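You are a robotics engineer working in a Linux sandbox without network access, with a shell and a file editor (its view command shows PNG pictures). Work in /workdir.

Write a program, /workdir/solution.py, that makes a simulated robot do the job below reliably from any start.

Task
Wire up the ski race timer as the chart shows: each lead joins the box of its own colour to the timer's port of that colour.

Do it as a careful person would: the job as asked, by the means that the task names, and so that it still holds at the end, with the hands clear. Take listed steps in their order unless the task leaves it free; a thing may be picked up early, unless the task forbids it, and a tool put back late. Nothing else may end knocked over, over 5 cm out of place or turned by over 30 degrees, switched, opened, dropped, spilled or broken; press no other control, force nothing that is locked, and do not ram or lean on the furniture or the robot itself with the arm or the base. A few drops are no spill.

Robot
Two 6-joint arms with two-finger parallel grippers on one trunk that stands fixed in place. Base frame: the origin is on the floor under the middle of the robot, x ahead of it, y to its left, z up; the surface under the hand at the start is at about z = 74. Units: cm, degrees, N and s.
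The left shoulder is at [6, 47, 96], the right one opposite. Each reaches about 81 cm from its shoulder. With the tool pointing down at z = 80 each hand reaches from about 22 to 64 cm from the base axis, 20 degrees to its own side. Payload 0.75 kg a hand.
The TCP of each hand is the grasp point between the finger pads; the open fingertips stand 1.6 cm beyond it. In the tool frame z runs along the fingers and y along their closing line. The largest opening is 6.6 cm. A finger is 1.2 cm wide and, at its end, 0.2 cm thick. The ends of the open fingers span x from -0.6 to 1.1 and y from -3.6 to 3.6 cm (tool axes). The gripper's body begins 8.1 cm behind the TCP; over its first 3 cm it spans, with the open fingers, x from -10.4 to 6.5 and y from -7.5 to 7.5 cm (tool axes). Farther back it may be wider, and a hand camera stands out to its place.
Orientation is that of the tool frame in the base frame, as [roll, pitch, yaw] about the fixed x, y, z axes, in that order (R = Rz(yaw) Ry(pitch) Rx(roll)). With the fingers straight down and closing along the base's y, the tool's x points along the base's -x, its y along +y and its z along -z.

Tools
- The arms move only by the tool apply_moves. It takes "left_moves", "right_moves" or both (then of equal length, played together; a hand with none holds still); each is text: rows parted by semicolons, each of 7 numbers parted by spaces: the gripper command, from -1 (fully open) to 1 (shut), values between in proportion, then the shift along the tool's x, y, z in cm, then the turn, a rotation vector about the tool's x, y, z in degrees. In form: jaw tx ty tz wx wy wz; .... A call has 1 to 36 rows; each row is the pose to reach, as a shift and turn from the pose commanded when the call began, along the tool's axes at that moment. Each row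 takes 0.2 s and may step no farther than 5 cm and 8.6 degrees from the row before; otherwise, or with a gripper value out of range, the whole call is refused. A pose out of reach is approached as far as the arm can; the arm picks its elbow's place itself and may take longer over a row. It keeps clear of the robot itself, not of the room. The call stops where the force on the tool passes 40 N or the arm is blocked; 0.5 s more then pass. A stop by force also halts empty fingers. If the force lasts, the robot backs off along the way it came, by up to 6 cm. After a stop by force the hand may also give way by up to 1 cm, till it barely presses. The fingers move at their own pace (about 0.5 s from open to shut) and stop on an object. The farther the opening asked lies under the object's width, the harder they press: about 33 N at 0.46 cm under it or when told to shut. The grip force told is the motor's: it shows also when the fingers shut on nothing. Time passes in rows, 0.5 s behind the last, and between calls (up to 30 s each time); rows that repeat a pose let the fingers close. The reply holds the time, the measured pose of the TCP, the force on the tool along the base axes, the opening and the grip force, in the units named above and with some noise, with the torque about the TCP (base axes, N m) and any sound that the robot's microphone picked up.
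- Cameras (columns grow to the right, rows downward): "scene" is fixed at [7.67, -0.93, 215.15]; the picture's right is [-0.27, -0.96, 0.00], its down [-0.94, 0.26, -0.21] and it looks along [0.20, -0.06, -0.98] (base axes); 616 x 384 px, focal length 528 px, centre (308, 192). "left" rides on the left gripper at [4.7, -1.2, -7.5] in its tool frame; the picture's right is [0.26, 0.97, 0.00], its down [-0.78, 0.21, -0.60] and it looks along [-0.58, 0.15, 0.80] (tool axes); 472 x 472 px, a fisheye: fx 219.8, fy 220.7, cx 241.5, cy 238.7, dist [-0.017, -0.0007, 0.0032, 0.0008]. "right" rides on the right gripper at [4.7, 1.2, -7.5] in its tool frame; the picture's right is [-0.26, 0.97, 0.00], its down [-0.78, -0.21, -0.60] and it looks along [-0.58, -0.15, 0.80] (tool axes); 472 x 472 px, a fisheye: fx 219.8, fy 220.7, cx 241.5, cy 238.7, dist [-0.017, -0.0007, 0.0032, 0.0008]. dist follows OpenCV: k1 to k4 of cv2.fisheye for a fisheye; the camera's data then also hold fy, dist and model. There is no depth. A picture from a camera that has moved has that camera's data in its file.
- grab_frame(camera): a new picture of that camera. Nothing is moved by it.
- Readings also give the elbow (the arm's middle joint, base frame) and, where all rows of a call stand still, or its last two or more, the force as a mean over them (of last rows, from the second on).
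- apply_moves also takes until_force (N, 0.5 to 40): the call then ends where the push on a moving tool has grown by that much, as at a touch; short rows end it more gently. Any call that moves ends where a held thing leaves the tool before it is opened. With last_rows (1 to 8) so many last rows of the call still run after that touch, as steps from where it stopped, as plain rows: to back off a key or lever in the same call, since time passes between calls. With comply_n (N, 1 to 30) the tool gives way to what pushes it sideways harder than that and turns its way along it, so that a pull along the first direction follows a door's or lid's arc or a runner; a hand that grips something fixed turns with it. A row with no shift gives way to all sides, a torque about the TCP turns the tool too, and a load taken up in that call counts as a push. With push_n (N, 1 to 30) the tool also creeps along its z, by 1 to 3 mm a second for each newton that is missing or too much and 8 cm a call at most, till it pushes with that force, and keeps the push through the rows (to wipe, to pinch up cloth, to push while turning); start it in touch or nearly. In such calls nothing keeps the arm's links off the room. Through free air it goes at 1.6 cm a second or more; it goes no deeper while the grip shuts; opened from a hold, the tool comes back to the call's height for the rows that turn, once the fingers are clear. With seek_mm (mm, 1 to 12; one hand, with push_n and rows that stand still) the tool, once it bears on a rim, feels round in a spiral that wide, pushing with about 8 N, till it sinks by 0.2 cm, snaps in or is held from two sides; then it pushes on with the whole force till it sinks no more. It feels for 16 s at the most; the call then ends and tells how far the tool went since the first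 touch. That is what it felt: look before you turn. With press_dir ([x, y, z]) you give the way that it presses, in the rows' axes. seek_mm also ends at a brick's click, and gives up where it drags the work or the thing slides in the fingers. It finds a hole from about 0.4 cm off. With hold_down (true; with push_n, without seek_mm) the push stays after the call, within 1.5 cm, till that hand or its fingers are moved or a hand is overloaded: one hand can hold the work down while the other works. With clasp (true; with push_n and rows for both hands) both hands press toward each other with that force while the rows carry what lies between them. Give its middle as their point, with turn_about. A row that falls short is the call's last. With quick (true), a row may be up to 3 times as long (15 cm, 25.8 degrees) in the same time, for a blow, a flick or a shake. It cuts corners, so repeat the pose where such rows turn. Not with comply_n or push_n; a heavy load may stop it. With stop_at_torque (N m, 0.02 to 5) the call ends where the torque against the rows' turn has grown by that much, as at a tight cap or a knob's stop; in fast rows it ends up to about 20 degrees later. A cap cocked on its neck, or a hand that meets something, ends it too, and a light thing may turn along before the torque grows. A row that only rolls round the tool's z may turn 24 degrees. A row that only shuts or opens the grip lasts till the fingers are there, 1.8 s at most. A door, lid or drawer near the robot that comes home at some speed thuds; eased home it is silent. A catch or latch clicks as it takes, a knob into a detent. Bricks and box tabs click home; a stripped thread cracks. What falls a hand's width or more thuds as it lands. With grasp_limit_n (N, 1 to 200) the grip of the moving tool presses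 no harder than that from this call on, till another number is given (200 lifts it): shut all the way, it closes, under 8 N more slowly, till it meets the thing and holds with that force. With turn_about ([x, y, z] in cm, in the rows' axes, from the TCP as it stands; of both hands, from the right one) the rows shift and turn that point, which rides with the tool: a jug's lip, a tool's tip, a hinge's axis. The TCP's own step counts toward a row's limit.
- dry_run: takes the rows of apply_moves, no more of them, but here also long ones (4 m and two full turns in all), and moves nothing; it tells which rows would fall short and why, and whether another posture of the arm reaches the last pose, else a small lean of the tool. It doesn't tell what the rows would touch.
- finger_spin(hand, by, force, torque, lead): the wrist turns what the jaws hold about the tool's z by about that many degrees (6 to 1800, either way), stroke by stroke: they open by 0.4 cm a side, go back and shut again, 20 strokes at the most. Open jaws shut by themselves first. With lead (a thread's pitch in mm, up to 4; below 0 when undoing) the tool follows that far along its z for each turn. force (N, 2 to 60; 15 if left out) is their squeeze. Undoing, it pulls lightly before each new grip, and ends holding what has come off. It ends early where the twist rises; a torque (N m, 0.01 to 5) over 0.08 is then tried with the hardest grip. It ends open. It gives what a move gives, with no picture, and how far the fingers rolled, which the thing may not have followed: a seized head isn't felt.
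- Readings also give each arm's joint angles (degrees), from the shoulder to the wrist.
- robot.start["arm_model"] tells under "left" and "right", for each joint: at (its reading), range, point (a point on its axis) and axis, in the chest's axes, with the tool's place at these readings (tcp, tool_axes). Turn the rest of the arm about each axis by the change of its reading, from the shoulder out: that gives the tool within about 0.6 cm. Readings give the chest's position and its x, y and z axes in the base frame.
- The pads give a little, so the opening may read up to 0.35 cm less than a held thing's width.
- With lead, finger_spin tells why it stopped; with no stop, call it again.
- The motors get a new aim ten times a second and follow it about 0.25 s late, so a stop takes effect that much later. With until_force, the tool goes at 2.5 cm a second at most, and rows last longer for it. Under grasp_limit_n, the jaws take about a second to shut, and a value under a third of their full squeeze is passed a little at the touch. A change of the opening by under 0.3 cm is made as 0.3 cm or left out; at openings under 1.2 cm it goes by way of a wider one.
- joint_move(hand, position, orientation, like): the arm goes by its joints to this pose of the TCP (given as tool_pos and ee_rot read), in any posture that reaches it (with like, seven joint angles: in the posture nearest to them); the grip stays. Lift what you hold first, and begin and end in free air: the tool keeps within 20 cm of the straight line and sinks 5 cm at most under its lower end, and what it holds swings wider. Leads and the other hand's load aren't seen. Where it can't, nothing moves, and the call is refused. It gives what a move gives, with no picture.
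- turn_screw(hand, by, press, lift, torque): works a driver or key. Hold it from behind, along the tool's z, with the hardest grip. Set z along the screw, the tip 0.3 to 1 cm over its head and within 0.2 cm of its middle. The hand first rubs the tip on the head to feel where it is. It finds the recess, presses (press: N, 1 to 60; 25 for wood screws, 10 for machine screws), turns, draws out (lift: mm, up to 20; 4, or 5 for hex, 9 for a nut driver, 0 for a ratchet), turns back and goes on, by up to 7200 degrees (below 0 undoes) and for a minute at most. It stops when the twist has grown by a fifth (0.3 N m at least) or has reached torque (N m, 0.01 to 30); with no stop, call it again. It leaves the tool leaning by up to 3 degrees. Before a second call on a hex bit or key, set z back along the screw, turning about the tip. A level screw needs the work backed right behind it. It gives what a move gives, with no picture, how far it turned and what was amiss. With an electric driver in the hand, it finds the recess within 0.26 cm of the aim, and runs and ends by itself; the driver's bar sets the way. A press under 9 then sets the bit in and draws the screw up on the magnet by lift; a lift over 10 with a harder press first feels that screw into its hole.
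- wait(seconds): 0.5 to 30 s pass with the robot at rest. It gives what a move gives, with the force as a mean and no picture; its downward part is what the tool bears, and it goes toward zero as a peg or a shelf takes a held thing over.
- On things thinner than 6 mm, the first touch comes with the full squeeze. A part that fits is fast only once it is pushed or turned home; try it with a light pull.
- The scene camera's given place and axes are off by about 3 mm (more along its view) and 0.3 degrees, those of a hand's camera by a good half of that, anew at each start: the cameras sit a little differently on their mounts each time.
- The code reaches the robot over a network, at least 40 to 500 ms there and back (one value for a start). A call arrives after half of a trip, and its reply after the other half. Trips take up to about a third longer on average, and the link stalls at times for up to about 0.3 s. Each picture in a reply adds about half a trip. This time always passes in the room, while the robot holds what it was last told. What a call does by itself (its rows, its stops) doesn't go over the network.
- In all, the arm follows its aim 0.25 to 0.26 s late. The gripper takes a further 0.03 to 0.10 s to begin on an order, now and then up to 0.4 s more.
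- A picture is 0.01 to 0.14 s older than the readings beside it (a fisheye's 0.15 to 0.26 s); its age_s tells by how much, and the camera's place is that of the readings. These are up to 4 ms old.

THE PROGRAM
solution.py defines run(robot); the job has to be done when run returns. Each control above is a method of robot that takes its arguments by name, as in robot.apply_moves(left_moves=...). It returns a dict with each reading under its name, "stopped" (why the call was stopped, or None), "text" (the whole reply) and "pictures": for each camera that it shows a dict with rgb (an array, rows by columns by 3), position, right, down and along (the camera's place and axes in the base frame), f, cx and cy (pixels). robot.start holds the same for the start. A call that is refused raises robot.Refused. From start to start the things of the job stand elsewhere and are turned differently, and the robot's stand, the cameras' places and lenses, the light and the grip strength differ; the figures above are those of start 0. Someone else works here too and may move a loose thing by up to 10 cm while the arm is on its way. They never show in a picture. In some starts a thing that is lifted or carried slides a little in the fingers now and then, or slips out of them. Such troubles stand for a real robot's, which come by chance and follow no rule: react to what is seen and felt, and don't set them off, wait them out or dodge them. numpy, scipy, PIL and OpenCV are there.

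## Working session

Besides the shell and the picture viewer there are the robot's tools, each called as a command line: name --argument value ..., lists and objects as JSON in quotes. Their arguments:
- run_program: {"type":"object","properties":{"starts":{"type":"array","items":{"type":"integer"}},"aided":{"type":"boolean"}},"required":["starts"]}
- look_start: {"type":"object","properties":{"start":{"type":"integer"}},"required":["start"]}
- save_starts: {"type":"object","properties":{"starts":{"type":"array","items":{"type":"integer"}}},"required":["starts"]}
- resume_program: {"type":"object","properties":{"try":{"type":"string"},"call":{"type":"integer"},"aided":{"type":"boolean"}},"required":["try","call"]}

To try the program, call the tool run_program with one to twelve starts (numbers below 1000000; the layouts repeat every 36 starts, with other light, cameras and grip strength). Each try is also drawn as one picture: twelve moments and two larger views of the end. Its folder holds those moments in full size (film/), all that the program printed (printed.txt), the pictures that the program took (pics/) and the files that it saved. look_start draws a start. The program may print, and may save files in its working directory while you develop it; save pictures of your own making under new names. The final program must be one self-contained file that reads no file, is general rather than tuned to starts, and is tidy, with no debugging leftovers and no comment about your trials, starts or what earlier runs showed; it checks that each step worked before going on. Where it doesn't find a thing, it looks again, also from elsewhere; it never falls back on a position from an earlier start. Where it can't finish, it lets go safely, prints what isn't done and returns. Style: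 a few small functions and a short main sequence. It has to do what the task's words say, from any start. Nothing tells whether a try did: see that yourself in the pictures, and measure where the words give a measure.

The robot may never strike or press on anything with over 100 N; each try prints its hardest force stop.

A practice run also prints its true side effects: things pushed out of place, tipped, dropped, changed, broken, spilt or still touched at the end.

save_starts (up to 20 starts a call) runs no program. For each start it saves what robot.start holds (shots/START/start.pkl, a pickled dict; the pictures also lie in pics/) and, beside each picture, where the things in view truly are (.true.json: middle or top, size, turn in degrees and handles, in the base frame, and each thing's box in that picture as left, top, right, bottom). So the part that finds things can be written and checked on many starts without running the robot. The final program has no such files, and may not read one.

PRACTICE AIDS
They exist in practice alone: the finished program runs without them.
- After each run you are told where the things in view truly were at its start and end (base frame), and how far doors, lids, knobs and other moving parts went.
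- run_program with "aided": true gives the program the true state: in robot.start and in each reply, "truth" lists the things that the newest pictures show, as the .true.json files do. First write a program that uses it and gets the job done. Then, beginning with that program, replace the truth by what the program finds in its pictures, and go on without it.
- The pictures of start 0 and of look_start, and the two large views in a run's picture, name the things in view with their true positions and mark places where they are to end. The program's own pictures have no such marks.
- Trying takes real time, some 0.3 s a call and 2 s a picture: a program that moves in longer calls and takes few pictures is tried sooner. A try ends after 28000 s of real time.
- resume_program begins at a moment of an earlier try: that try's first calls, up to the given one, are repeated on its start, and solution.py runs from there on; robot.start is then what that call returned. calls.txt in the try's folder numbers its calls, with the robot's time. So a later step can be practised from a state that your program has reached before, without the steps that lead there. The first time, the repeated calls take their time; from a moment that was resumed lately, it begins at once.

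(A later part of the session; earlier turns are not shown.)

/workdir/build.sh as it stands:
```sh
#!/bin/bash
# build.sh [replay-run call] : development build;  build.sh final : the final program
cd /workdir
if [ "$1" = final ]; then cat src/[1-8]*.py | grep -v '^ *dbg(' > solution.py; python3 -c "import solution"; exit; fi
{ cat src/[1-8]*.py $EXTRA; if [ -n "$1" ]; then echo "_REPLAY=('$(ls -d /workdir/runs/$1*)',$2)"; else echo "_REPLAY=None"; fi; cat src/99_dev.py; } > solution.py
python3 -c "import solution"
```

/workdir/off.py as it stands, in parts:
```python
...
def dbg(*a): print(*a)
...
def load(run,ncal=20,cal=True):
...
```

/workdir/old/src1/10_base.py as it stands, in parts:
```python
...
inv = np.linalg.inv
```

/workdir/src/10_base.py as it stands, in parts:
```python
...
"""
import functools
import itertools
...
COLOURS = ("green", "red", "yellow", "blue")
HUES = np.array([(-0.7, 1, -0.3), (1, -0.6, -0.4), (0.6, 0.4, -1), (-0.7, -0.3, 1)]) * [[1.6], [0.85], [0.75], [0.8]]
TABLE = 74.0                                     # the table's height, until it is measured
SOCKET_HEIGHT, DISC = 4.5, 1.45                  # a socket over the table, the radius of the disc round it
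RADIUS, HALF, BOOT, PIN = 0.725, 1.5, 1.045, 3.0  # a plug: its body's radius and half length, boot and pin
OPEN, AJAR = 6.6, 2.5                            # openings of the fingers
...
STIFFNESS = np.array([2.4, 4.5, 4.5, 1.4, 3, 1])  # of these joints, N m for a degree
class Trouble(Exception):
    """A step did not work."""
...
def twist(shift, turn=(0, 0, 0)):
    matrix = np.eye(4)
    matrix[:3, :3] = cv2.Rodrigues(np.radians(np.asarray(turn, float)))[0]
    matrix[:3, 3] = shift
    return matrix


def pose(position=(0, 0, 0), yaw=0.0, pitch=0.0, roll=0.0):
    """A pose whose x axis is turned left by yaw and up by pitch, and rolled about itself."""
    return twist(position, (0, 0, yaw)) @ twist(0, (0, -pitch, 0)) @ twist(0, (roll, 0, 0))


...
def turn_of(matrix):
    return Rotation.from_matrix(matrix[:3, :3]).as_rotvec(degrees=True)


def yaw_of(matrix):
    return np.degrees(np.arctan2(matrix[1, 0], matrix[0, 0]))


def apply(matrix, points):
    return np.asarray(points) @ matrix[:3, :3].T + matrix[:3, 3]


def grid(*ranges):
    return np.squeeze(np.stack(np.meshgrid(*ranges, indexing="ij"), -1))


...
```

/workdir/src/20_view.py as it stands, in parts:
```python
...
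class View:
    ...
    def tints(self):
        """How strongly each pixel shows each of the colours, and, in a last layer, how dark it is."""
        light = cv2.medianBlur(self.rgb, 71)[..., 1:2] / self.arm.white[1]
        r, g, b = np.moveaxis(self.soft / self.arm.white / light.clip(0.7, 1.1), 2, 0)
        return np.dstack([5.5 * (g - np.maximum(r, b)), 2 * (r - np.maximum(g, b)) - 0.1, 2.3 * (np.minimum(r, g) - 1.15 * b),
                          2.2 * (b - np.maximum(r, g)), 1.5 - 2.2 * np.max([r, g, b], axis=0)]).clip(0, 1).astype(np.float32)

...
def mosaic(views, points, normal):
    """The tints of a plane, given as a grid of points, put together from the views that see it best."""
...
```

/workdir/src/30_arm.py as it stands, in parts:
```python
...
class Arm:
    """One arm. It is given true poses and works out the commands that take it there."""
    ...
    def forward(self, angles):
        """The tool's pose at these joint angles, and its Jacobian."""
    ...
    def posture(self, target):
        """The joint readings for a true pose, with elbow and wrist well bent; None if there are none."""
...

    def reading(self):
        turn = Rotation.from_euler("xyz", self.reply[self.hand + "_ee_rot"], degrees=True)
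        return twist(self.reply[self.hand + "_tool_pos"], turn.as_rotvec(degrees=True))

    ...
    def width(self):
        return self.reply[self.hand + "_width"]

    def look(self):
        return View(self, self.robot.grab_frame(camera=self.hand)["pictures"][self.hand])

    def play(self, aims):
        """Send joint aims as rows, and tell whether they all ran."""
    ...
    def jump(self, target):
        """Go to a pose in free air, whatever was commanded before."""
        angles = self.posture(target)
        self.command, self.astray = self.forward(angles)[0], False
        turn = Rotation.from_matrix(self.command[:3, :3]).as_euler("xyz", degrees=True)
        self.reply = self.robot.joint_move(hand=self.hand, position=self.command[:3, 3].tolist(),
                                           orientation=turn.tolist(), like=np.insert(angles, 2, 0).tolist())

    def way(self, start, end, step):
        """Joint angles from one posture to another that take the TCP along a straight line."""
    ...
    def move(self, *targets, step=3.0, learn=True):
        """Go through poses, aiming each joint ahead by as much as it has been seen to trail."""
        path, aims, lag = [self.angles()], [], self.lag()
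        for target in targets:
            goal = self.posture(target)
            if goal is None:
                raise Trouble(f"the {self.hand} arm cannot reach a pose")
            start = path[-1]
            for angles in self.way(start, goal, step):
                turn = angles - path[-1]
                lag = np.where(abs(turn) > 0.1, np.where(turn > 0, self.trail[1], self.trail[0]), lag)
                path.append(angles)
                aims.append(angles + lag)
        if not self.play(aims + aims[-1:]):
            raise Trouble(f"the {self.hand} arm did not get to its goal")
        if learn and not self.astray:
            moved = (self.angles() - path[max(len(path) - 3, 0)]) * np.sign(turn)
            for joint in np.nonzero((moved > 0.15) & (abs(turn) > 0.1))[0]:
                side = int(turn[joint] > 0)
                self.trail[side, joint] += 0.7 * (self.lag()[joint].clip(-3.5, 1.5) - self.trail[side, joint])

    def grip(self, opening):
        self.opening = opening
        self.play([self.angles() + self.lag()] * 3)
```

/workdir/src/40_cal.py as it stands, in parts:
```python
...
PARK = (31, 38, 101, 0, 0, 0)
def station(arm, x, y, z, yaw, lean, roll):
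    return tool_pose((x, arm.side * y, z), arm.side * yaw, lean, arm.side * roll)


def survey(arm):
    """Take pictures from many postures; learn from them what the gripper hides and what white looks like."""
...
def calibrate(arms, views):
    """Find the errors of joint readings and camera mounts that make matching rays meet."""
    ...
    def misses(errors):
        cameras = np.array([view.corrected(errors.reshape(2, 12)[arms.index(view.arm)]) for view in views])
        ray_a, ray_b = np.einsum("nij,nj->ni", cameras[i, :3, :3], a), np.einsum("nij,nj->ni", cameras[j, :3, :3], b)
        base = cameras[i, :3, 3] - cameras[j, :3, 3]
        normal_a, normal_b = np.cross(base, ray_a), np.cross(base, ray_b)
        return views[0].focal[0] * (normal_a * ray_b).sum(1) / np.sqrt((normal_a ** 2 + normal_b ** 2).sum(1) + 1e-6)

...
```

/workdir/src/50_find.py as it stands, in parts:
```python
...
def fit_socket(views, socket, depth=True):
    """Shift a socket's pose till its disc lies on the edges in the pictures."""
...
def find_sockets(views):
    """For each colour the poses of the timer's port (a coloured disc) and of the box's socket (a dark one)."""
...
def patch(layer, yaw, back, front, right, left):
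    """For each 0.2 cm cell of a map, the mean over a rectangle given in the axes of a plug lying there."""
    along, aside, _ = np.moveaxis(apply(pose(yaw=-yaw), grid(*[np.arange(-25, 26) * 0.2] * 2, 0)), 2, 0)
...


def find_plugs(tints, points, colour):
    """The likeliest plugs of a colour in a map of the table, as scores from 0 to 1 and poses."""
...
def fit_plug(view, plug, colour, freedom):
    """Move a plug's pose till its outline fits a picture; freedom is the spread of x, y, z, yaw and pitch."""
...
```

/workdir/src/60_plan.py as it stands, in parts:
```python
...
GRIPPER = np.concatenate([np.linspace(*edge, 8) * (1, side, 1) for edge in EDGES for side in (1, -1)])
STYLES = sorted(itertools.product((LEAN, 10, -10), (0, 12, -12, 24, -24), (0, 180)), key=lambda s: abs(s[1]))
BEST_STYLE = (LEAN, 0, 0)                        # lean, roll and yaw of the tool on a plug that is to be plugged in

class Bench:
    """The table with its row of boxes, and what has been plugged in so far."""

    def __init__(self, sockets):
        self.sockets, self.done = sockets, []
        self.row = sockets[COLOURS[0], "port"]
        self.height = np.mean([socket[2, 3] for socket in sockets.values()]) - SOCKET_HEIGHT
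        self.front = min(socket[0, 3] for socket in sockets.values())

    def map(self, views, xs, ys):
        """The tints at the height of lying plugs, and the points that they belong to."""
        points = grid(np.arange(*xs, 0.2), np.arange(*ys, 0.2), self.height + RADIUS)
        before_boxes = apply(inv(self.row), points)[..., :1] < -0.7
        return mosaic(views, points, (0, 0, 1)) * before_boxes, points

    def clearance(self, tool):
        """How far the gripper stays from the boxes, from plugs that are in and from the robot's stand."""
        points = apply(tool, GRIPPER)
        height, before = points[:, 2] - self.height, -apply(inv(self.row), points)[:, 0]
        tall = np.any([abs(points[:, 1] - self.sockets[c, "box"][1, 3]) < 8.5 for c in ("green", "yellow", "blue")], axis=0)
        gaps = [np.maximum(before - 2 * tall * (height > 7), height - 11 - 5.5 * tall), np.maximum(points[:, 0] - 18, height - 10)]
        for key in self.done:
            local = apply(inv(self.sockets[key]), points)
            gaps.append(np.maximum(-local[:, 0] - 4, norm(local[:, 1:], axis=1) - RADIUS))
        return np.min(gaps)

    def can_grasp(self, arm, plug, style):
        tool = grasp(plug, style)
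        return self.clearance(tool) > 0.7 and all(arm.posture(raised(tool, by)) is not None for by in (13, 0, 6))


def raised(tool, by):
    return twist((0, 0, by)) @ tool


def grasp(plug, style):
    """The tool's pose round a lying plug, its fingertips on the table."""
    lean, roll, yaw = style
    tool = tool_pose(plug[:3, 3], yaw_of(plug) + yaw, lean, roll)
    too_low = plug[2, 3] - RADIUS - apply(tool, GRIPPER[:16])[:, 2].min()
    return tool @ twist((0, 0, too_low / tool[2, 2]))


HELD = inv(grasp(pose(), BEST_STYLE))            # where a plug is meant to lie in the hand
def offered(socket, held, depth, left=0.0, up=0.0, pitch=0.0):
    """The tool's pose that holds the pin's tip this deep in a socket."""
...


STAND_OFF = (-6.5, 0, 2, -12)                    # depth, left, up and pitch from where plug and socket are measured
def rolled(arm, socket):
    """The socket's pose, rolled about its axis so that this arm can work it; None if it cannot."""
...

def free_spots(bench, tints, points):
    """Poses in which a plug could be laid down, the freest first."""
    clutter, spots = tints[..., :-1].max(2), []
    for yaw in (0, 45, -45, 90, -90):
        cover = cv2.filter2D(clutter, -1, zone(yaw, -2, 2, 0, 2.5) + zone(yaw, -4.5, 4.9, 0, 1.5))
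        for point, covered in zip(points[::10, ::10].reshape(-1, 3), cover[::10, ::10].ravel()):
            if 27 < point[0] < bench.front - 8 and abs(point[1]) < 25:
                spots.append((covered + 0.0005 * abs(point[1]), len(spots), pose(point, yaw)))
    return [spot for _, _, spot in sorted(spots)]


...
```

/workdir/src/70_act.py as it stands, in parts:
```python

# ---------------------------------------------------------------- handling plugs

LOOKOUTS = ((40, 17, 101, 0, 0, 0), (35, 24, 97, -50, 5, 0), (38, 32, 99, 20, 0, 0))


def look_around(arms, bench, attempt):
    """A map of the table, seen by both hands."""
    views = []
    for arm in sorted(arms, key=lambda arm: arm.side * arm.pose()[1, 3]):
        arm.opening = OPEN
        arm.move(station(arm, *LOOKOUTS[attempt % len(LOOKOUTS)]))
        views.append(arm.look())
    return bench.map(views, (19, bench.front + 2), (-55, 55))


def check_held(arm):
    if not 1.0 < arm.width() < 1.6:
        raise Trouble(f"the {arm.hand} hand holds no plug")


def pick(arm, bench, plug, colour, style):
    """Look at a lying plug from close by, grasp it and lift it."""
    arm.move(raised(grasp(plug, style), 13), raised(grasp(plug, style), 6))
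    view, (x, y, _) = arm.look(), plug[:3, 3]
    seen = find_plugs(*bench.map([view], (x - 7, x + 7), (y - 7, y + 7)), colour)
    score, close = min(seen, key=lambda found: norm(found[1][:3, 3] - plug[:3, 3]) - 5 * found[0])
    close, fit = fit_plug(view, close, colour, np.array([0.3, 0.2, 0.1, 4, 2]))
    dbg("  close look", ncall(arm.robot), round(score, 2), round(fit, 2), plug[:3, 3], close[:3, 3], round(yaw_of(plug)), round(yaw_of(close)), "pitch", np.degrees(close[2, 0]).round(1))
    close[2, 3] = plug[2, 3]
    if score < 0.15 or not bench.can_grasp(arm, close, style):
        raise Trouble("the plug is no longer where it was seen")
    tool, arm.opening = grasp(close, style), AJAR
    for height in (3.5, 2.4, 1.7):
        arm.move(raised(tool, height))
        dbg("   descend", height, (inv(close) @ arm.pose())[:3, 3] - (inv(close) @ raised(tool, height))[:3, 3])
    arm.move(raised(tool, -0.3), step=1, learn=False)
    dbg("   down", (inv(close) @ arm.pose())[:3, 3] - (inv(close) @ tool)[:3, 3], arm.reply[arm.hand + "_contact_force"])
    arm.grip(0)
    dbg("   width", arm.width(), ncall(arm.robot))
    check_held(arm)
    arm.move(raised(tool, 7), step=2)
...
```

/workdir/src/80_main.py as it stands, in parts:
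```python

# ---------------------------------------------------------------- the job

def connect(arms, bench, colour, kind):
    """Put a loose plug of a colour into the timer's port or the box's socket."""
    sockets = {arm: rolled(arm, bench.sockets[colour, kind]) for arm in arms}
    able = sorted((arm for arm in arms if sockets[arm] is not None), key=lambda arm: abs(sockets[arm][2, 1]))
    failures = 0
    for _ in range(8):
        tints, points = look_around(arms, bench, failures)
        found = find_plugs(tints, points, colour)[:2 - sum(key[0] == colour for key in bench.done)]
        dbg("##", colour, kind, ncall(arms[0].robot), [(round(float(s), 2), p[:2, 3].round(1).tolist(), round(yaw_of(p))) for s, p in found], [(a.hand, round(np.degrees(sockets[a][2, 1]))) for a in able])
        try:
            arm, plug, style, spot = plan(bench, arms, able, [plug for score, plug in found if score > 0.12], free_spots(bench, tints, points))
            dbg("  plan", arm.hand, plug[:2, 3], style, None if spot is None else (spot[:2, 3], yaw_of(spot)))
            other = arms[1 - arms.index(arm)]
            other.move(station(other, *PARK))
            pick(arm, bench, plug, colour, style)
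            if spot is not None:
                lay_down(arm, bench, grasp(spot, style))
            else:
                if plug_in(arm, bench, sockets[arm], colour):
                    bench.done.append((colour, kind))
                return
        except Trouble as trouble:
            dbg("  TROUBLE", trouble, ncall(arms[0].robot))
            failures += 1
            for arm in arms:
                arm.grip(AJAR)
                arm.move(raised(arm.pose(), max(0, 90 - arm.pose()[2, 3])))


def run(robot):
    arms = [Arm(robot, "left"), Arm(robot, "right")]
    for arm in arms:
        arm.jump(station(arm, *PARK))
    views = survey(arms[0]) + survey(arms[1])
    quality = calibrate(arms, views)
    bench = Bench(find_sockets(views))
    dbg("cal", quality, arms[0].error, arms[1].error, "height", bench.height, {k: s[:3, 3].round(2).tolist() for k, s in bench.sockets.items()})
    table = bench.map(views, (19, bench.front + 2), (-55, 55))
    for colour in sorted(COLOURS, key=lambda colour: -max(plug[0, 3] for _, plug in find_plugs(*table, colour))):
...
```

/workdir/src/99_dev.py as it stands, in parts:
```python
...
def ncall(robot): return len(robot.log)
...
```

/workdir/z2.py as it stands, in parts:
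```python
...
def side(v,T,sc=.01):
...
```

```bash
cd /workdir && python3 - <<'E'
s=open('src/60_plan.py').read()
i=s.index('class Bench');j=s.index('def raised')
s=s[:i]+'''class Bench:
    """The table with its row of boxes, and what is known of the plugs."""

    def __init__(self, sockets):
        self.sockets, self.row = sockets, sockets[COLOURS[0], "port"]
        self.height = np.mean([socket[2, 3] for socket in sockets.values()]) - SOCKET_HEIGHT
        self.front = min(socket[0, 3] for socket in sockets.values())
        self.filled = {}                         # for each socket with a plug in it, whether that is fast
        self.misses = []                         # colours and places of plugs that could not be taken
        self.table = None                        # the newest map of the whole table

    def map(self, views, xs, ys):
        """The tints at the height of lying plugs, and the points that they belong to."""
        points = grid(np.arange(*xs, 0.2), np.arange(*ys, 0.2), self.height + RADIUS)
        on_table = (apply(inv(self.row), points)[..., :1] < -0.5) & (points[..., :1] > EDGE)
        return mosaic(views, points, (0, 0, 1)) * on_table, points

    def missed(self, colour, plug):
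        return sum(name == colour and norm(place - plug[:3, 3]) < 2 for name, place in self.misses)

    def loose(self, colour, least):
        """The plugs of a colour that lie on the table, those next to the boxes or the table's edge first."""
        found = [(score - 0.15 * self.missed(colour, plug), plug) for score, plug in find_plugs(*self.table, colour)]
        found = [(score, plug) for score, plug in found if score > least and not self.is_plugged(colour, plug)]
        found = sorted(found, key=lambda item: -item[0])[:2 - sum(name == colour for name, _ in self.filled)]
        return sorted((plug for score, plug in found if score > found[0][0] - 0.3),
                      key=lambda plug: min(self.front - plug[0, 3], plug[0, 3] - EDGE + 3))

    def is_plugged(self, colour, plug):
        """Whether this is how a plug that sits in a socket shows in the map."""
        places = [inv(self.sockets[key]) @ plug for key in self.filled if key[0] == colour]
        return any(place[0, 3] > -3 and abs(place[1, 3]) < 4 and abs(place[0, 0]) > 0.9 for place in places)

    def clearance(self, tool):
        """How far the gripper stays from the boxes, from plugs that are in and from the robot's stand."""
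        points = apply(tool, GRIPPER)
        height, before = points[:, 2] - self.height, -apply(inv(self.row), points)[:, 0]
        tall = np.any([abs(points[:, 1] - self.sockets[c, "box"][1, 3]) < 8.5 for c in ("green", "yellow", "blue")], axis=0)
        gaps = [np.maximum(before - 2 * tall * (height > 7), height - 11 - 5.5 * tall), np.maximum(points[:, 0] - 18, height - 10)]
        for key in self.filled:
            local = apply(inv(self.sockets[key]), points)
            gaps.append(np.maximum(-local[:, 0] - 4, norm(local[:, 1:], axis=1) - RADIUS))
        return np.min(gaps)

    def can_grasp(self, arm, plug, style=BEST_STYLE):
        tool = grasp(plug, style)
        return self.clearance(tool) > 0.7 and all(arm.posture(raised(tool, by)) is not None for by in (13, 0, 6))


'''+s[j:]
i=s.index('def free_spots')
s=s[:i]+'''def free_spots(bench, plug):
    """Poses in which a plug could be laid down, the freest and nearest first."""
    (tints, points), spots = bench.table, []
    clutter = tints[..., :-1].max(2) * (norm(points - plug[:3, 3], axis=-1) > 2)
    for yaw in range(-90, 91, 30):
        cover = patch(clutter, yaw, -2, 2, -2.5, 2.5) + patch(clutter, yaw, -4.5, 4.9, -1.5, 1.5)
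        for point, covered in zip(points[::10, ::10].reshape(-1, 3), cover[::10, ::10].ravel()):
            if EDGE + 7 < point[0] < bench.front - 9.5 and abs(point[1]) < 40:
                turn = abs(yaw_of(pose(yaw=-yaw) @ plug))
                spots.append((covered + 0.004 * norm(point - plug[:3, 3]) + 0.0008 * turn, pose(point, yaw)))
    return [spot for _, spot in sorted(spots, key=lambda item: item[0])]


def plan_relay(bench, arms, takers, colour, plugs):
    """An arm, a plug, a style of grasp, and a spot from which a taker can grasp that plug even if it turns."""
    for plug in plugs:
        grasps = [(arm, style) for style in STYLES for arm in sorted(arms, key=lambda arm: arm not in takers)
                  if bench.can_grasp(arm, plug, style)]
        skip = bench.missed(colour, plug) // 2 % max(len(grasps), 1)
        for (arm, style), spot in itertools.product(grasps[skip:] + grasps[:skip], free_spots(bench, plug)):
            if bench.can_grasp(arm, spot, style) and any(
                    all(bench.can_grasp(taker, spot @ pose(yaw=turn)) for turn in (25, -25, 0)) for taker in takers):
                return arm, colour, plug, style, spot
    raise Trouble(f"no {colour} plug lies where it can be grasped")


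def plan(bench, arms, key):
    """The next step toward filling a socket: arm, colour, plug, style of grasp, and where to lay it, if at all."""
    for colour in COLOURS:
        for plug in bench.loose(colour, 0.6) if colour != key[0] else ():
            x, y, _ = (inv(bench.sockets[key]) @ plug)[:3, 3]
            if x > -8 and abs(y) < 5.5:
                with contextlib.suppress(Trouble):
                    return plan_relay(bench, arms, arms, colour, [plug])
    takers, plugs = able(arms, bench.sockets[key]), bench.loose(key[0], 0.25)
    for plug, arm in itertools.product(plugs, takers):
        if bench.can_grasp(arm, plug) and bench.missed(key[0], plug) < 2:
            return arm, key[0], plug, BEST_STYLE, None
    return plan_relay(bench, arms, takers, key[0], plugs)
'''
s=s.replace('''def free_spots''','''def able(arms, socket):
    """The arms that can work a socket, the one that does it with less roll first."""
    return sorted((arm for arm in arms if rolled(arm, socket) is not None), key=lambda arm: abs(rolled(arm, socket)[2, 1]))


def free_spots''')
open('src/60_plan.py','w').write(s)
s=open('src/10_base.py').read()
s=s.replace('import functools','import contextlib\nimport functools').replace('''TABLE = 74.0                                     # the table's height, until it is measured''','''TABLE, EDGE = 74.0, 21.3                         # the table's height, until it is measured, and its near edge''')
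open('src/10_base.py','w').write(s)

open('src/70_act.py','w').write('''

# ---------------------------------------------------------------- handling plugs

LOOKOUTS = ((15, 101), (9, 98), (22, 104))       # y and z from which the left hand looks at the table


def park(arm):
    """Take the hand, open, to its place at the side."""
    arm.opening = OPEN
    if arm.astray:
        arm.jump(station(arm, *PARK))
    else:
        arm.move(station(arm, *PARK))


def look_around(arms, bench, attempt):
    """Map the table anew with both hands."""
    views = []
    for arm in arms:
        arm.move(station(arm, bench.front - 9, *LOOKOUTS[attempt % len(LOOKOUTS)], 0, 0, 0))
        views.append(arm.look())
        park(arm)
    bench.table = bench.map(views, (EDGE - 3, bench.front + 2), (-55, 55))


def holds(arm):
    return arm.opening == 0 and 1.1 < arm.width() < 1.6


def check_held(arm):
    if not holds(arm):
        raise Trouble(f"the {arm.hand} hand holds no plug")


def look_closely(arm, bench, colour, plug, style):
    """Bring the hand over a lying plug, and find the plug's exact pose from there."""
    for _ in range(3):
        arm.move(raised(grasp(plug, style), 13), raised(grasp(plug, style), 6))
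        view, (x, y, z), expected = arm.look(), plug[:3, 3], plug
        seen = find_plugs(*bench.map([view], (x - 8, x + 8), (y - 8, y + 8)), colour)
        score, plug = max(seen, key=lambda found: min(found[0], 0.7) - 0.04 * norm(found[1][:3, 3] - (x, y, z)))
        plug, fit = fit_plug(view, plug, colour, np.array([0.3, 0.2, 0.1, 4, 2]))
        dbg("  close look", ncall(arm.robot), round(score, 2), round(fit, 2), expected[:3, 3], plug[:3, 3], round(yaw_of(expected)), round(yaw_of(plug)), "pitch", np.degrees(plug[2, 0]).round(1))
        plug = pose((*plug[:2, 3], z), yaw_of(plug))
        if score < 0.35 or fit < 0.25 or not bench.can_grasp(arm, plug, style):
            break
        if norm((plug - expected)[:3, 3]) < 2 and abs(yaw_of(inv(expected) @ plug)) < 25:
            return plug
        arm.move(raised(arm.pose(), 6))
    raise Trouble(f"the {colour} plug is not where it was seen")


def pick(arm, tool):
    """Come down round a plug, grasp it and lift it."""
    arm.opening = AJAR
    for height in (3.5, 2.4, 1.7, 1.6, 1.5):
        arm.move(raised(tool, height))
        miss = (inv(raised(tool, height)) @ arm.pose())[:3, 3]
        dbg("   descend", height, miss)
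        if height < 2 and abs(miss[1]) < 0.25 and norm(miss) < 0.45:
            break
    arm.move(raised(tool, -0.2), step=1, learn=False)
    dbg("   down", (inv(tool) @ arm.pose())[:3, 3], arm.reply[arm.hand + "_contact_force"])
    arm.grip(0)
    dbg("   width", arm.width(), ncall(arm.robot))
    check_held(arm)
    arm.move(raised(tool, 7), step=2)
    check_held(arm)


def carry(arm, bench, target):
    """Take a held plug to a pose, in a lane that keeps clear of the boxes and of the robot's stand."""
    ends = [arm.pose(), target.copy()]
    if norm((ends[0] - target)[:3, 3]) < 7 and norm(turn_of(inv(target) @ ends[0])) < 25:
        ends = []
    for end in ends:
        end[0, 3], end[2, 3] = np.clip(end[0, 3], 30, bench.front - 11), bench.height + 9.5
    arm.move(*[end for end in ends if arm.posture(end) is not None], target)
    check_held(arm)


def lay_down(arm, bench, tool):
    carry(arm, bench, raised(tool, 4))
    arm.move(raised(tool, 1.2))
    arm.move(raised(tool, 0.1), step=1, learn=False)
    arm.grip(AJAR)
    arm.move(raised(tool, 13))


def press(arm, socket, force, target=None, sweep=(0, 0, 0)):
    """Push straight into a socket: each soft joint is aimed ahead by just what its share of the force takes."""
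    angles = arm.angles() if target is None else arm.reach(target)
    jacobian = arm.forward(angles)[1]
    turn = solve(jacobian, np.r_[socket[:3, 0], 0, 0, 0])
    trail = np.where(turn > 0, arm.trail[1], arm.trail[0]) if force else arm.trail.mean(0)
    aim = angles + trail + force / 100 * socket[:3, 0] @ jacobian[:3] / STIFFNESS
    arm.play([aim + (0, 0, 0, 0, 0, roll) for roll in sweep])


def tip_in(arm, socket, held):
    """Where the pin's tip is: how deep in the socket, how far to its left and above it."""
    return apply(inv(socket) @ arm.pose() @ held, (HALF + PIN, 0, 0))


def measure(arm, bench, socket, colour):
    """Bring the plug before the socket; find the socket's pose and the plug's pose in the hand in one picture."""
    carry(arm, bench, offered(socket, HELD, *STAND_OFF))
    view = arm.look()
    plug, fit = fit_plug(view, arm.pose() @ HELD, colour, np.array([0.5, 0.15, 0.25, 1.5, 7]))
    held, seen = inv(arm.pose()) @ plug, fit_socket([view], socket, depth=False)
    slid = inv(HELD) @ held
    dbg("  measure", ncall(arm.robot), round(fit, 2), "held", slid[:3, 3], turn_of(slid), "socket", (inv(socket) @ seen)[:3, 3], "q", arm.angles())
    if fit < 0.25 or not -0.65 < slid[0, 3] < 1.1 or abs(slid[2, 3]) > 0.6 or norm(turn_of(slid)) > 13:
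        raise Trouble("the plug lies badly in the hand")
    return seen, held


def find_hole(arm, socket, held, spread):
    """Set the tip on the socket a little above its hole, then sweep it from side to side and down till it is in."""
    for depth, up in ((-3.5, 1.2), (-2.2, 0.6), (-1.4, 0.25), (-0.9, 0.1), (-0.5, 0)):
        arm.move(offered(socket, held, depth, 0, spread + up))
        dbg("   near", depth, tip_in(arm, socket, held))
    dbg("   trail", ncall(arm.robot), arm.trail[0], arm.trail[1])
    for depth in (-0.15, 0.2, 0.5):
        arm.move(offered(socket, held, depth, 0, spread), learn=False)
        dbg("   touch", depth, tip_in(arm, socket, held), arm.reply[arm.hand + "_contact_force"])
        if tip_in(arm, socket, held)[0] < depth - 0.2:
            break
    for up in np.arange(spread, -2.5 * spread, -0.07):
        check_held(arm)
        target = offered(socket, held, tip_in(arm, socket, held)[0], 0, up)
        press(arm, socket, 4, target, 16 * spread * np.array([0, 0.5, 1, 0.5, 0, -0.5, -1, -0.5, 0, 0]))
        dbg("   sweep", ncall(arm.robot), round(up, 2), tip_in(arm, socket, held), arm.reply[arm.hand + "_contact_force"])
        if tip_in(arm, socket, held)[0] > 0.65:
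            return True
    arm.move(offered(socket, held, -1.5), offered(socket, held, -3, 0, 1), step=1, learn=False)
    return False


def push_home(arm, socket, held):
    """Push harder and harder, let go and draw back; tell whether the plug has snapped in."""
    force, snapped = 8, False
    for _ in range(16):
        before = tip_in(arm, socket, held)[0]
        press(arm, socket, force)
        depth, snapped = tip_in(arm, socket, held)[0], "snap" in arm.reply["text"]
        dbg("   push", ncall(arm.robot), force, tip_in(arm, socket, held), turn_of(inv(socket) @ arm.pose() @ held), arm.reply[arm.hand + "_contact_force"], arm.width(), arm.reply.get("heard"))
        if snapped or not holds(arm) or depth > PIN + 0.6:
            break
        if depth < before + 0.35:
            force = min(force + 4, 36)
    press(arm, socket, 0)
    arm.grip(AJAR)
    arm.move(arm.pose() @ twist((0, 0, -6)), step=2)
    arm.grip(OPEN)
    return snapped


def seated(arm, socket, colour):
    """The pose of the plug that sits in a socket below the hand, and its depth."""
    plug, fit = fit_plug(arm.look(), socket @ pose((-HALF - 0.5, 0, 0)), colour, np.array([1, 0.1, 0.1, 1, 1]))
    depth = (inv(socket) @ plug)[0, 3] + HALF + PIN
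    dbg("  seated", ncall(arm.robot), round(fit, 2), round(depth, 2), (inv(socket) @ plug)[:3, 3], turn_of(inv(socket) @ plug))
    return (plug, depth) if fit > 0.25 else (None, 0)


def secure(arm, bench, key, socket, snapped):
    """See whether a socket's plug is home; grasp it and push again while it is not."""
    bench.filled.pop(key, None)
    for attempt in range(4):
        plug, depth = seated(arm, socket, key[0])
        if plug is None:
            raise Trouble(f"there is no plug in the {key[0]} {key[1]}")
        bench.filled[key] = depth > PIN - 0.4 and (snapped or attempt > 0)
        if bench.filled[key] or attempt == 3:
            break
        tool, arm.opening = offered(socket, HELD, depth), AJAR
        for back in (3.5, 2.4, 1.2, 0):
            arm.move(tool @ twist((0, 0, -back)), step=1, learn=back > 2)
        held = inv(arm.pose()) @ plug
        arm.grip(0)
        snapped = push_home(arm, socket, held)


def plug_in(arm, bench, key):
    for spread in (0.15, 0.25, 0.35):
        socket, held = measure(arm, bench, rolled(arm, bench.sockets[key]), key[0])
        if find_hole(arm, socket, held, spread):
            return secure(arm, bench, key, socket, push_home(arm, socket, held))
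    raise Trouble("the pin did not find the hole")


def withdraw(arm, bench):
    """Let go of whatever is between the fingers, and go up and away."""
    with contextlib.suppress(Trouble):
        if arm.opening == 0:
            arm.grip(AJAR)
        height = arm.pose()[2, 3] - bench.height
        if height < 12:
            back = arm.pose() @ twist((0, 0, -5 if height > 3 else 0))
            arm.move(back, raised(back, 15 - (back[2, 3] - bench.height)), learn=False)
    park(arm)
''')
open('src/80_main.py','w').write('''

# ---------------------------------------------------------------- the job

def transfer(arm, bench, key, colour, plug, style, spot):
    """Pick up a plug, and plug it in or lay it on a spot; if that fails, put it back."""
    tool = None
    try:
        tool = grasp(look_closely(arm, bench, colour, plug, style), style)
        pick(arm, tool)
        if spot is None:
            plug_in(arm, bench, key)
        else:
            lay_down(arm, bench, grasp(spot, style))
    except Trouble:
        bench.misses.append((colour, plug[:3, 3]))
        if holds(arm):
            lay_down(arm, bench, tool)
        raise
    finally:
        withdraw(arm, bench)


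def connect(arms, bench, key):
    """Get a loose plug of its colour into a socket."""
    failures = 0
    for _ in range(8):
        if key in bench.filled:
            return
        try:
            look_around(arms, bench, failures)
            dbg("##", key, ncall(arms[0].robot), [(round(float(s), 2), *p[:2, 3].round(1).tolist(), round(yaw_of(p))) for s, p in find_plugs(*bench.table, key[0])], [a.hand for a in able(arms, bench.sockets[key])])
            arm, *step = plan(bench, arms, key)
            dbg("  plan", arm.hand, step[0], step[1][:2, 3], step[2], None if step[3] is None else (step[3][:2, 3], round(yaw_of(step[3]))))
            transfer(arm, bench, key, *step)
        except Trouble as trouble:
            dbg("  TROUBLE", trouble, ncall(arms[0].robot))
            failures += 1


def inspect(arms, bench, key):
    """Look whether a plug is still home, and push it home if it is not."""
    arm = able(arms, bench.sockets[key])[0]
    socket = rolled(arm, bench.sockets[key])
    with contextlib.suppress(Trouble):
        over = offered(socket, HELD, PIN) @ twist((0, 0, -7))
        arm.move(raised(over, 6), over)
        secure(arm, bench, key, socket, bench.filled[key])
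    withdraw(arm, bench)


def run(robot):
    arms = [Arm(robot, "left"), Arm(robot, "right")]
    for arm in arms:
        park(arm)
    views = survey(arms[0]) + survey(arms[1])
    quality = calibrate(arms, views)
    bench = Bench(find_sockets(views))
    dbg("cal", quality, arms[0].error, arms[1].error, "height", bench.height, {k: s[:3, 3].round(2).tolist() for k, s in bench.sockets.items()})
    keys = list(itertools.product(COLOURS, ("box", "port")))
    for _ in range(2):
        for key in keys:
            connect(arms, bench, key)
        for key in list(bench.filled):
            inspect(arms, bench, key)
        undone = [" ".join(key) for key in keys if not bench.filled.get(key)]
        if not undone:
            break
    print("Not plugged in: " + ", ".join(undone) if undone else "All four leads are plugged in at both ends.")
''')
s=open('src/30_arm.py').read()
s=s.replace('''    def reading(self):''','''    def reach(self, target):
        angles = self.posture(target)
        if angles is None:
            raise Trouble(f"the {self.hand} arm cannot reach a pose")
        return angles

    def reading(self):''').replace('''            goal = self.posture(target)
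            if goal is None:
                raise Trouble(f"the {self.hand} arm cannot reach a pose")
            start = path[-1]
            for angles in self.way(start, goal, step):''','''            for angles in self.way(path[-1], self.reach(target), step):''')
open('src/30_arm.py','w').write(s)
E
cat > w9.py <<'E'
from off import *
arms,views,lg=load(sys.argv[1])
bench=Bench(find_sockets(views[:20]))
for n in [int(x) for x in sys.argv[2:]]:
    vs=[v for v in views if v.n<=n][-2:]
    bench.table=bench.map(vs,(EDGE-3,bench.front+2),(-55,55))
    for key in itertools.product(COLOURS,('box','port')):
        t=time.time();arm,*step=plan(bench,arms,key)
        print(key,[a.hand for a in able(arms,bench.sockets[key])],arm.hand, step[0], step[1][:2, 3],round(yaw_of(step[1])), step[2], None if step[3] is None else (step[3][:2, 3], round(yaw_of(step[3]))),round(time.time()-t,1))
E
python3 w9.py 019 48 103
```

```text
('green', 'box') ['left'] left green [42.1 -9.6] 110 (30, 0, 180) (array([30.3,  3. ]), 30) 5.0
('green', 'port') ['left', 'right'] right green [ 37.5 -11. ] 110 (30, 0, 0) None 5.1
('red', 'box') ['right'] right yellow [ 43.3 -20.6] 90 (-10, -24, 0) (array([38.3, -5. ]), 90) 2.7
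('red', 'port') ['left', 'right'] left red [36.3  2.6] -90 (30, 0, 0) None 4.9
('yellow', 'box') ['left'] right yellow [ 43.3 -20.6] 90 (-10, -24, 0) (array([32.3, -7. ]), -30) 6.7
('yellow', 'port') ['right', 'left'] left red [41.1  2.8] -90 (30, 12, 0) (array([38.3, -3. ]), -90) 2.6
('blue', 'box') ['right'] left blue [26.1  9.2] -100 (30, 0, 0) (array([30.3, -5. ]), -60) 5.0
('blue', 'port') ['right', 'left'] left green [42.1 -9.6] 110 (30, 0, 180) (array([38.3, -5. ]), 90) 1.4
('green', 'box') ['left'] left green [40.7 -5.8] -80 (30, 0, 0) None 4.4
('green', 'port') ['left', 'right'] left red [42.5  3. ] -80 (30, 12, 0) (array([36.3, -9. ]), -60) 1.4
('red', 'box') ['right'] left red [42.5  3. ] -80 (30, 12, 0) (array([36.3, -9. ]), -60) 4.7
('red', 'port') ['left', 'right'] left red [40.1  3.6] -70 (30, 0, 0) None 4.4
('yellow', 'box') ['left'] right yellow [35.1  3.4] 70 (30, 0, 0) (array([32.3,  3. ]), 30) 4.5
('yellow', 'port') ['right', 'left'] left red [42.5  3. ] -80 (30, 12, 0) (array([36.3, -9. ]), -60) 2.5
('blue', 'box') ['right'] left blue [26.1  9.2] -100 (30, 0, 0) (array([36.3, -9. ]), -60) 4.7
('blue', 'port') ['right', 'left'] left blue [26.1  9.2] -100 (30, 0, 0) None 4.4
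```

```bash
cd /workdir && python3 - <<'E'
def sub(f,a,b):
    s=open(f).read(); assert s.count(a)==1,(f,a,s.count(a)); open(f,'w').write(s.replace(a,b))
sub('src/60_plan.py','key=lambda s: abs(s[1]))','key=lambda s: abs(s[1]) + s[2] / 10)')
sub('src/70_act.py','''        plug, fit = fit_plug(view, plug, colour, np.array([0.3, 0.2, 0.1, 4, 2]))
''','''        plug, fit = fit_plug(view, plug @ pose(yaw=style[2]), colour, np.array([0.3, 0.2, 0.1, 4, 2]))
''')
sub('src/70_act.py','pose((*plug[:2, 3], z), yaw_of(plug))','pose((*plug[:2, 3], z), yaw_of(plug) + style[2])')
E
./build.sh
```

```text
(no output)
```

run_program --starts '[2,0]' --aided true

```text
start 2: the program ran to its end; ended at 1623 s after 710 calls; force stops 5, the hardest at 44 N; side effects: timer yellow lead b on the floor; timer yellow lead a is still touched; picture: runs/020_start2/film.png
truly, at the start (base frame, cm): green lead middle [42.6, -25.6, 74.4]; green jack plug middle [37.0, -10.2, 74.7], turned 16.0 degrees; green jack plug middle [41.6, -8.8, 74.7], turned 17.0 degrees; red lead middle [38.2, 18.3, 74.3]; red jack plug middle [36.2, 1.4, 74.7], turned -178.0 degrees; red jack plug middle [41.0, 1.6, 74.7], turned 2.0 degrees; yellow lead middle [40.9, -36.5, 74.3]; yellow jack plug middle [38.2, -19.7, 74.7], turned -179.0 degrees; yellow jack plug middle [43.0, -19.6, 74.7], turned -179.0 degrees; blue lead middle [31.2, 24.3, 74.3]; blue jack plug middle [25.9, 8.2, 74.7], turned -11.0 degrees; blue jack plug middle [30.6, 7.3, 74.7], turned -11.0 degrees
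truly, at the end (base frame, cm): green lead middle [40.4, 16.0, 76.5]; green jack plug middle [48.5, 7.8, 78.5], turned -91.0 degrees; green jack plug middle [48.5, 36.0, 78.5], turned -89.0 degrees; red lead middle [42.8, -2.8, 75.8]; red jack plug middle [48.5, 2.6, 78.5], turned -88.0 degrees; red jack plug middle [48.5, -21.0, 78.5], turned -91.0 degrees; yellow jack plug middle [10.0, -4.8, 15.1], turned 125.0 degrees; blue lead middle [33.8, -22.6, 75.7]; blue jack plug middle [48.5, -37.0, 78.5], turned -93.0 degrees; blue jack plug middle [48.5, -7.8, 78.5], turned -88.0 degrees
Not plugged in: yellow box, yellow port

start 0: the program ran to its end; ended at 1729 s after 766 calls; force stops 6, the hardest at 54 N; side effects: timer yellow lead b is still touched; picture: runs/020_start0/film.png
truly, at the start (base frame, cm): green lead middle [43.7, -31.8, 74.3]; green jack plug middle [37.9, -16.7, 74.7], turned 26.0 degrees; green jack plug middle [42.3, -14.6, 74.7], turned 26.0 degrees; red lead middle [35.0, 12.1, 74.3]; red jack plug middle [34.3, -4.9, 74.7], turned -174.0 degrees; red jack plug middle [39.1, -4.4, 74.7], turned 6.0 degrees; yellow lead middle [29.8, -33.4, 74.3]; yellow jack plug middle [28.2, -16.5, 74.7], turned 177.0 degrees; yellow jack plug middle [33.0, -16.7, 74.7], turned 177.0 degrees; blue lead middle [26.2, 23.9, 74.3]; blue jack plug middle [24.0, 7.0, 74.7], turned 0.0 degrees; blue jack plug middle [28.8, 7.0, 74.7], turned 0.0 degrees
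truly, at the end (base frame, cm): green lead middle [36.2, 17.3, 75.8]; green jack plug middle [48.5, 31.0, 78.5], turned -89.0 degrees; green jack plug middle [48.5, 2.8, 78.5], turned -90.0 degrees; red lead middle [42.3, -8.0, 75.7]; red jack plug middle [48.5, -2.4, 78.5], turned -89.0 degrees; red jack plug middle [48.5, -26.0, 78.5], turned 91.0 degrees; yellow jack plug middle [10.5, -0.6, 15.2], turned 36.0 degrees; blue lead middle [33.6, -27.4, 75.8]; blue jack plug middle [48.5, -42.0, 78.5], turned 100.0 degrees; blue jack plug middle [48.4, -12.8, 78.5], turned 89.0 degrees
Not plugged in: yellow box, yellow port
```

```bash
cd /workdir; cat > rep.sh <<'E'
#!/bin/bash
grep '^##\|TROUBLE\|plan\|measure\|close look\|seated\|real time\|Trace\|Error\|snap\|^cal\|REFUSED' runs/$1*/dbg.txt | sed 's/np.float64//g; s/array//g; s/  */ /g' | cut -c1-${2:-150}
E
chmod +x rep.sh; ./rep.sh 020_start0 | head -90; tail -qn1 runs/020*/dbg.txt
```

```text
cal 0.6057354301572618 [-0.7 -0.29 0.18 2.94 0.94 3.58 0.03 0.02 -0.37 -0.15 0.13 0.05] [ 0.17 0.08 0.03 -1.52 1.75 -0.2 0.09 0.09 0.13 -0.04 0.01 0. 
## ('green', 'box') 50 [(0.93, 37.9, -18.0, 120), (0.89, 42.3, -15.8, 120), (0.25, 43.9, -19.4, -60), (0.23, 38.7, -16.6, -150)] ['left']
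 plan right green [ 42.3 -15.8] (-10, -12, 0) (([ 36.3, -11. ]), -60)
 close look 52 1.27 0.48 [ 42.3 -15.8 74.7] [ 42.28 -15.66 74.68] 120 116 pitch -0.1
## ('green', 'box') 70 [(0.96, 35.9, -11.4, 20), (0.9, 37.9, -14.0, 60), (0.28, 31.3, -21.8, -110), (0.26, 32.1, -13.0, -150)] ['left']
 plan right green [ 37.9 -14. ] (10, 0, 0) (([32.3, 7. ]), 60)
 close look 72 1.35 0.55 [ 37.9 -14. 74.7] [ 37.87 -13.97 74.68] 60 59 pitch 0.8
## ('green', 'box') 90 [(0.91, 32.5, 6.6, 60), (0.88, 33.1, -8.4, -90), (0.52, 22.7, -1.4, -170), (0.33, 25.9, -1.0, 10)] ['left']
 plan left green [32.5 6.6] (30, 0, 0) None
 close look 92 1.48 0.51 [32.5 6.6 74.7] [32.58 6.96 74.72] 60 60 pitch 0.2
 measure 100 0.41 held [-0.19 0.13 0.29] [ 0. 1.74 -0.11] socket [0. 0.01 0.02] q [ 33.38 11.05 130.73 -26.05 23.62 49.27]
 push 118 28 [3.5 0.04 0.15] [ 0.42 -0.64 -0.24] [-34.7, 2.8, 1.3] 1.33 snap
 seated 123 0.43 3.11 [-1.39 0. 0.03] [-0. -0.58 -0.28]
## ('green', 'port') 131 [(0.97, 30.3, 10.6, -110), (0.43, 44.1, 32.6, 170), (0.42, 48.3, 32.6, 0), (0.35, 27.9, 30.0, -40)] ['left', 'right']
 plan left green [30.3 10.6] (30, 0, 0) None
 close look 133 1.37 0.48 [30.3 10.6 74.7] [30.35 10.49 74.7 ] -110 -107 pitch 2.2
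 measure 141 0.44 held [ 0.01 0.1 -0.23] [ 0. -3.15 0.09] socket [ 0. -0.04 -0.14] q [ 60.98 41.51 76.28 -21.74 54. 66.6 ]
 call 158 apply_moves stopped: stopped in row 2 (left hand): the force on the tool passed its limit at 40 N (the readings are from after the stop); th
 call 163 apply_moves stopped: stopped in row 3 (left hand): the force on the tool passed its limit at 40 N (the readings are from after the stop); th
 seated 171 0.43 2.56 [-1.94 0.09 0.02] [-0. -0.19 -0.43]
 push 181 24 [ 3.08 -0.14 0.02] [-0.04 0.12 -1.18] [-25.7, 6.1, -0.3] 1.33 snap
 seated 186 0.43 3.11 [-1.39 0.07 0.01] [ 0. 0.12 -0.21]
## ('red', 'box') 194 [(0.89, 38.5, -3.6, -90), (0.89, 34.1, -4.6, -80), (0.2, 37.1, -3.2, 10), (0.17, 33.5, -0.2, 100)] ['right']
 plan left red [38.5 -3.6] (30, 0, 0) (([ 36.3, -11. ]), -90)
 close look 196 1.2 0.54 [38.5 -3.6 74.7] [38.63 -3.75 74.67] -90 -84 pitch 0.6
## ('red', 'box') 214 [(0.9, 36.3, -10.6, -90), (0.88, 33.5, -5.8, -70), (0.16, 34.9, -10.0, 0), (0.16, 31.7, -1.6, 120)] ['right']
 plan right red [ 36.3 -10.6] (30, 0, 0) None
 close look 216 1.27 0.47 [ 36.3 -10.6 74.7] [ 36.25 -10.62 74.71] -90 -90 pitch 1.1
 measure 224 0.42 held [-0.37 0.06 -0.06] [ 0. -0.82 0.26] socket [0. 0.07 0.06] q [ 39.19 14.26 125.31 -22.63 26.62 59.91]
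 push 241 32 [ 3.09 -0.12 0.21] [ 0.49 -1.44 -0.83] [-38.3, -2.4, 0.1] 1.33 snap
 seated 246 0.42 2.93 [-1.57 -0.01 0.07] [-0. -0.06 -0.12]
## ('red', 'port') 254 [(0.9, 26.9, -9.0, -80), (0.36, 47.5, -28.0, 100), (0.16, 25.9, -4.8, 110), (0.16, 47.5, -31.2, -90)] ['left', 'right']
 plan left red [26.9 -9. ] (10, 0, 0) (([30.3, -7. ]), -90)
 close look 256 1.35 0.53 [26.9 -9. 74.7] [26.98 -9.03 74.67] -80 -72 pitch 0.2
 TROUBLE the red plug is not where it was seen 258
## ('red', 'port') 264 [(0.97, 26.9, -9.0, -80), (0.28, 47.5, -30.0, -100), (0.2, 25.9, -4.8, 110), (0.15, 44.7, -4.8, -50)] ['left', 'right']
 plan left red [26.9 -9. ] (10, 0, 0) (([36.3, -5. ]), -90)
 close look 266 1.34 0.53 [26.9 -9. 74.7] [26.99 -8.99 74.66] -80 -72 pitch 0.0
 TROUBLE the red plug is not where it was seen 268
## ('red', 'port') 274 [(0.76, 26.7, -8.8, -80), (0.44, 47.9, -27.0, 0), (0.19, 44.1, -26.8, 180), (0.17, 28.3, -9.6, 180)] ['left', 'right']
 plan left red [26.7 -8.8] (30, -12, 0) (([30.3, -7. ]), -90)
 close look 276 1.27 0.54 [26.7 -8.8 74.7] [26.97 -8.99 74.65] -80 -72 pitch 0.3
## ('red', 'port') 294 [(0.85, 29.5, -7.0, -100), (0.43, 47.9, -27.0, 0), (0.2, 43.5, -26.6, 170), (0.17, 30.3, -3.0, 80)] ['left', 'right']
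 plan left red [29.5 -7. ] (30, 0, 0) None
 close look 296 1.33 0.55 [29.5 -7. 74.7] [29.64 -7.06 74.66] -100 -98 pitch 0.3
 measure 304 0.4 held [0.13 0.1 0.05] [-0. -0.03 -0.59] socket [-0. 0.03 -0.07] q [ 63.84 51.16 57.64 -20.16 62.63 65.92]
 call 321 apply_moves stopped: stopped in row 3 (left hand): the arm was blocked; the commanded pose is now the measured one
 call 322 apply_moves stopped: stopped in row 5 (left hand): the arm was blocked; the commanded pose is now the measured one
 seated 334 0.51 1.39 [-3.11 -0.13 -0.07] [ 0. -0.34 0.41]
 call 344 apply_moves stopped: stopped in row 3 (left hand): the force on the tool passed its limit at 40 N (the readings are from after the stop) (ha
 TROUBLE the left arm did not get to its goal 345
## ('yellow', 'box') 351 [(0.73, 32.3, -17.8, 70), (0.73, 27.5, -17.8, 90), (0.25, 28.9, -17.0, 180), (0.19, 30.7, -18.2, -20)] ['left']
 plan right yellow [ 27.5 -17.8] (30, 0, 0) (([32.3, 11. ]), 90)
 close look 353 1.24 0.56 [ 27.5 -17.8 74.7] [ 27.59 -17.45 74.71] 90 87 pitch 1.1
 call 358 apply_moves stopped: stopped in row 1 (right hand): the force on the tool passed its limit at 40 N (the readings are from after the stop); t
 TROUBLE the right hand holds no plug 361
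## ('yellow', 'box') 367 [(0.81, 27.7, -17.8, 90), (0.73, 32.1, -18.2, 70), (0.19, 29.1, -17.0, 180), (0.17, 26.3, -18.6, 0)] ['left']
 plan right yellow [ 27.7 -17.8] (30, 0, 0) (([32.3, 11. ]), 90)
 close look 369 1.3 0.55 [ 27.7 -17.8 74.7] [ 27.65 -17.46 74.69] 90 87 pitch 1.2
 call 374 apply_moves stopped: stopped in row 1 (right hand): the force on the tool passed its limit at 54 N (the readings are from after the stop); t
 TROUBLE the right hand holds no plug 377
## ('yellow', 'box') 383 [(0.73, 32.3, -17.8, 70), (0.7, 27.5, -17.6, 90), (0.18, 30.7, -18.2, -20), (0.13, 31.1, -16.8, -10)] ['left']
 plan right yellow [ 32.3 -17.8] (10, 0, 0) (([32.3, 7. ]), 60)
 close look 385 1.33 0.54 [ 32.3 -17.8 74.7] [ 32.25 -17.73 74.7 ] 70 73 pitch 0.7
## ('yellow', 'box') 403 [(0.01, 42.7, 1.0, 110), (0.0, 41.1, 1.0, 20), (0.0, 44.1, 1.4, 40), (0.0, 46.5, -4.6, 30)] ['left']
 TROUBLE no yellow plug lies where it can be grasped 403
## ('yellow', 'box') 409 [(0.0, 46.7, -4.2, -150), (0.0, 45.5, -3.2, -70), (0.0, 47.5, -5.4, -80), (0.0, 48.9, -4.4, -10)] ['left']
 TROUBLE no yellow plug lies where it can be grasped 409
## ('yellow', 'box') 415 [(0.0, 45.9, -3.6, -50), (0.0, 48.1, -30.2, -40), (0.0, 44.9, -4.6, -120), (0.0, 46.7, 35.8, 100)] ['left']
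 TROUBLE no yellow plug lies where it can be grasped 415
## ('yellow', 'box') 421 [(0.01, 42.5, 1.0, 110), (0.0, 41.1, 0.6, 40), (0.0, 44.1, 0.6, 180), (0.0, 46.5, -4.6, 20)] ['left']
 TROUBLE no yellow plug lies where it can be grasped 421
## ('yellow', 'box') 427 [(0.0, 46.1, -4.2, 40), (0.0, 47.1, -5.2, -70), (0.0, 45.1, -3.2, -60), (0.0, 48.3, -4.0, 10)] ['left']
 TROUBLE no yellow plug lies where it can be grasped 427
## ('yellow', 'port') 433 [(0.0, 46.7, -4.2, -30), (0.0, 47.9, -3.2, 70), (0.0, 45.9, -5.4, -100), (0.0, 21.1, 52.8, 40)] ['right', 'left']
 TROUBLE no yellow plug lies where it can be grasped 433
## ('yellow', 'port') 439 [(0.0, 46.7, -3.6, -30), (0.0, 45.9, -4.8, -100), (0.0, 47.9, -30.0, -40), (0.0, 47.5, -2.4, 70)] ['right', 'left']
 TROUBLE no yellow plug lies where it can be grasped 439
## ('yellow', 'port') 445 [(0.01, 42.5, 1.2, 110), (0.0, 41.1, 0.8, 30), (0.0, 44.1, 1.0, 20), (0.0, 46.5, -4.6, 20)] ['right', 'left']
 TROUBLE no yellow plug lies where it can be grasped 445
## ('yellow', 'port') 451 [(0.0, 46.5, -4.2, -40), (0.0, 45.5, -5.2, -110), (0.0, 47.5, -3.2, 60), (0.0, 21.1, 54.2, 40)] ['right', 'left']
 TROUBLE no yellow plug lies where it can be grasped 451
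## ('yellow', 'port') 457 [(0.0, 46.1, -3.4, -40), (0.0, 47.7, -3.0, 40), (0.0, 47.9, -29.6, 50), (0.0, 44.9, -4.4, -130)] ['right', 'left']
 TROUBLE no yellow plug lies where it can be grasped 457
## ('yellow', 'port') 463 [(0.01, 43.1, 1.0, -170), (0.0, 43.3, -0.4, -80), (0.0, 41.9, 2.4, -80), (0.0, 46.9, -4.8, 140)] ['right', 'left']
 TROUBLE no yellow plug lies where it can be grasped 463
## ('yellow', 'port') 469 [(0.0, 46.5, -4.2, 40), (0.0, 45.7, -3.0, -70), (0.0, 47.5, -5.2, -70), (0.0, 48.7, -4.0, 10)] ['right', 'left']
 TROUBLE no yellow plug lies where it can be grasped 469
## ('yellow', 'port') 475 [(0.0, 46.3, -3.4, -40), (0.0, 45.5, -4.6, 70), (0.0, 47.3, -2.4, 70), (0.0, 45.9, 35.8, -170)] ['right', 'left']
 TROUBLE no yellow plug lies where it can be grasped 475
real time 3179 calls 766
real time 3223 calls 710
```

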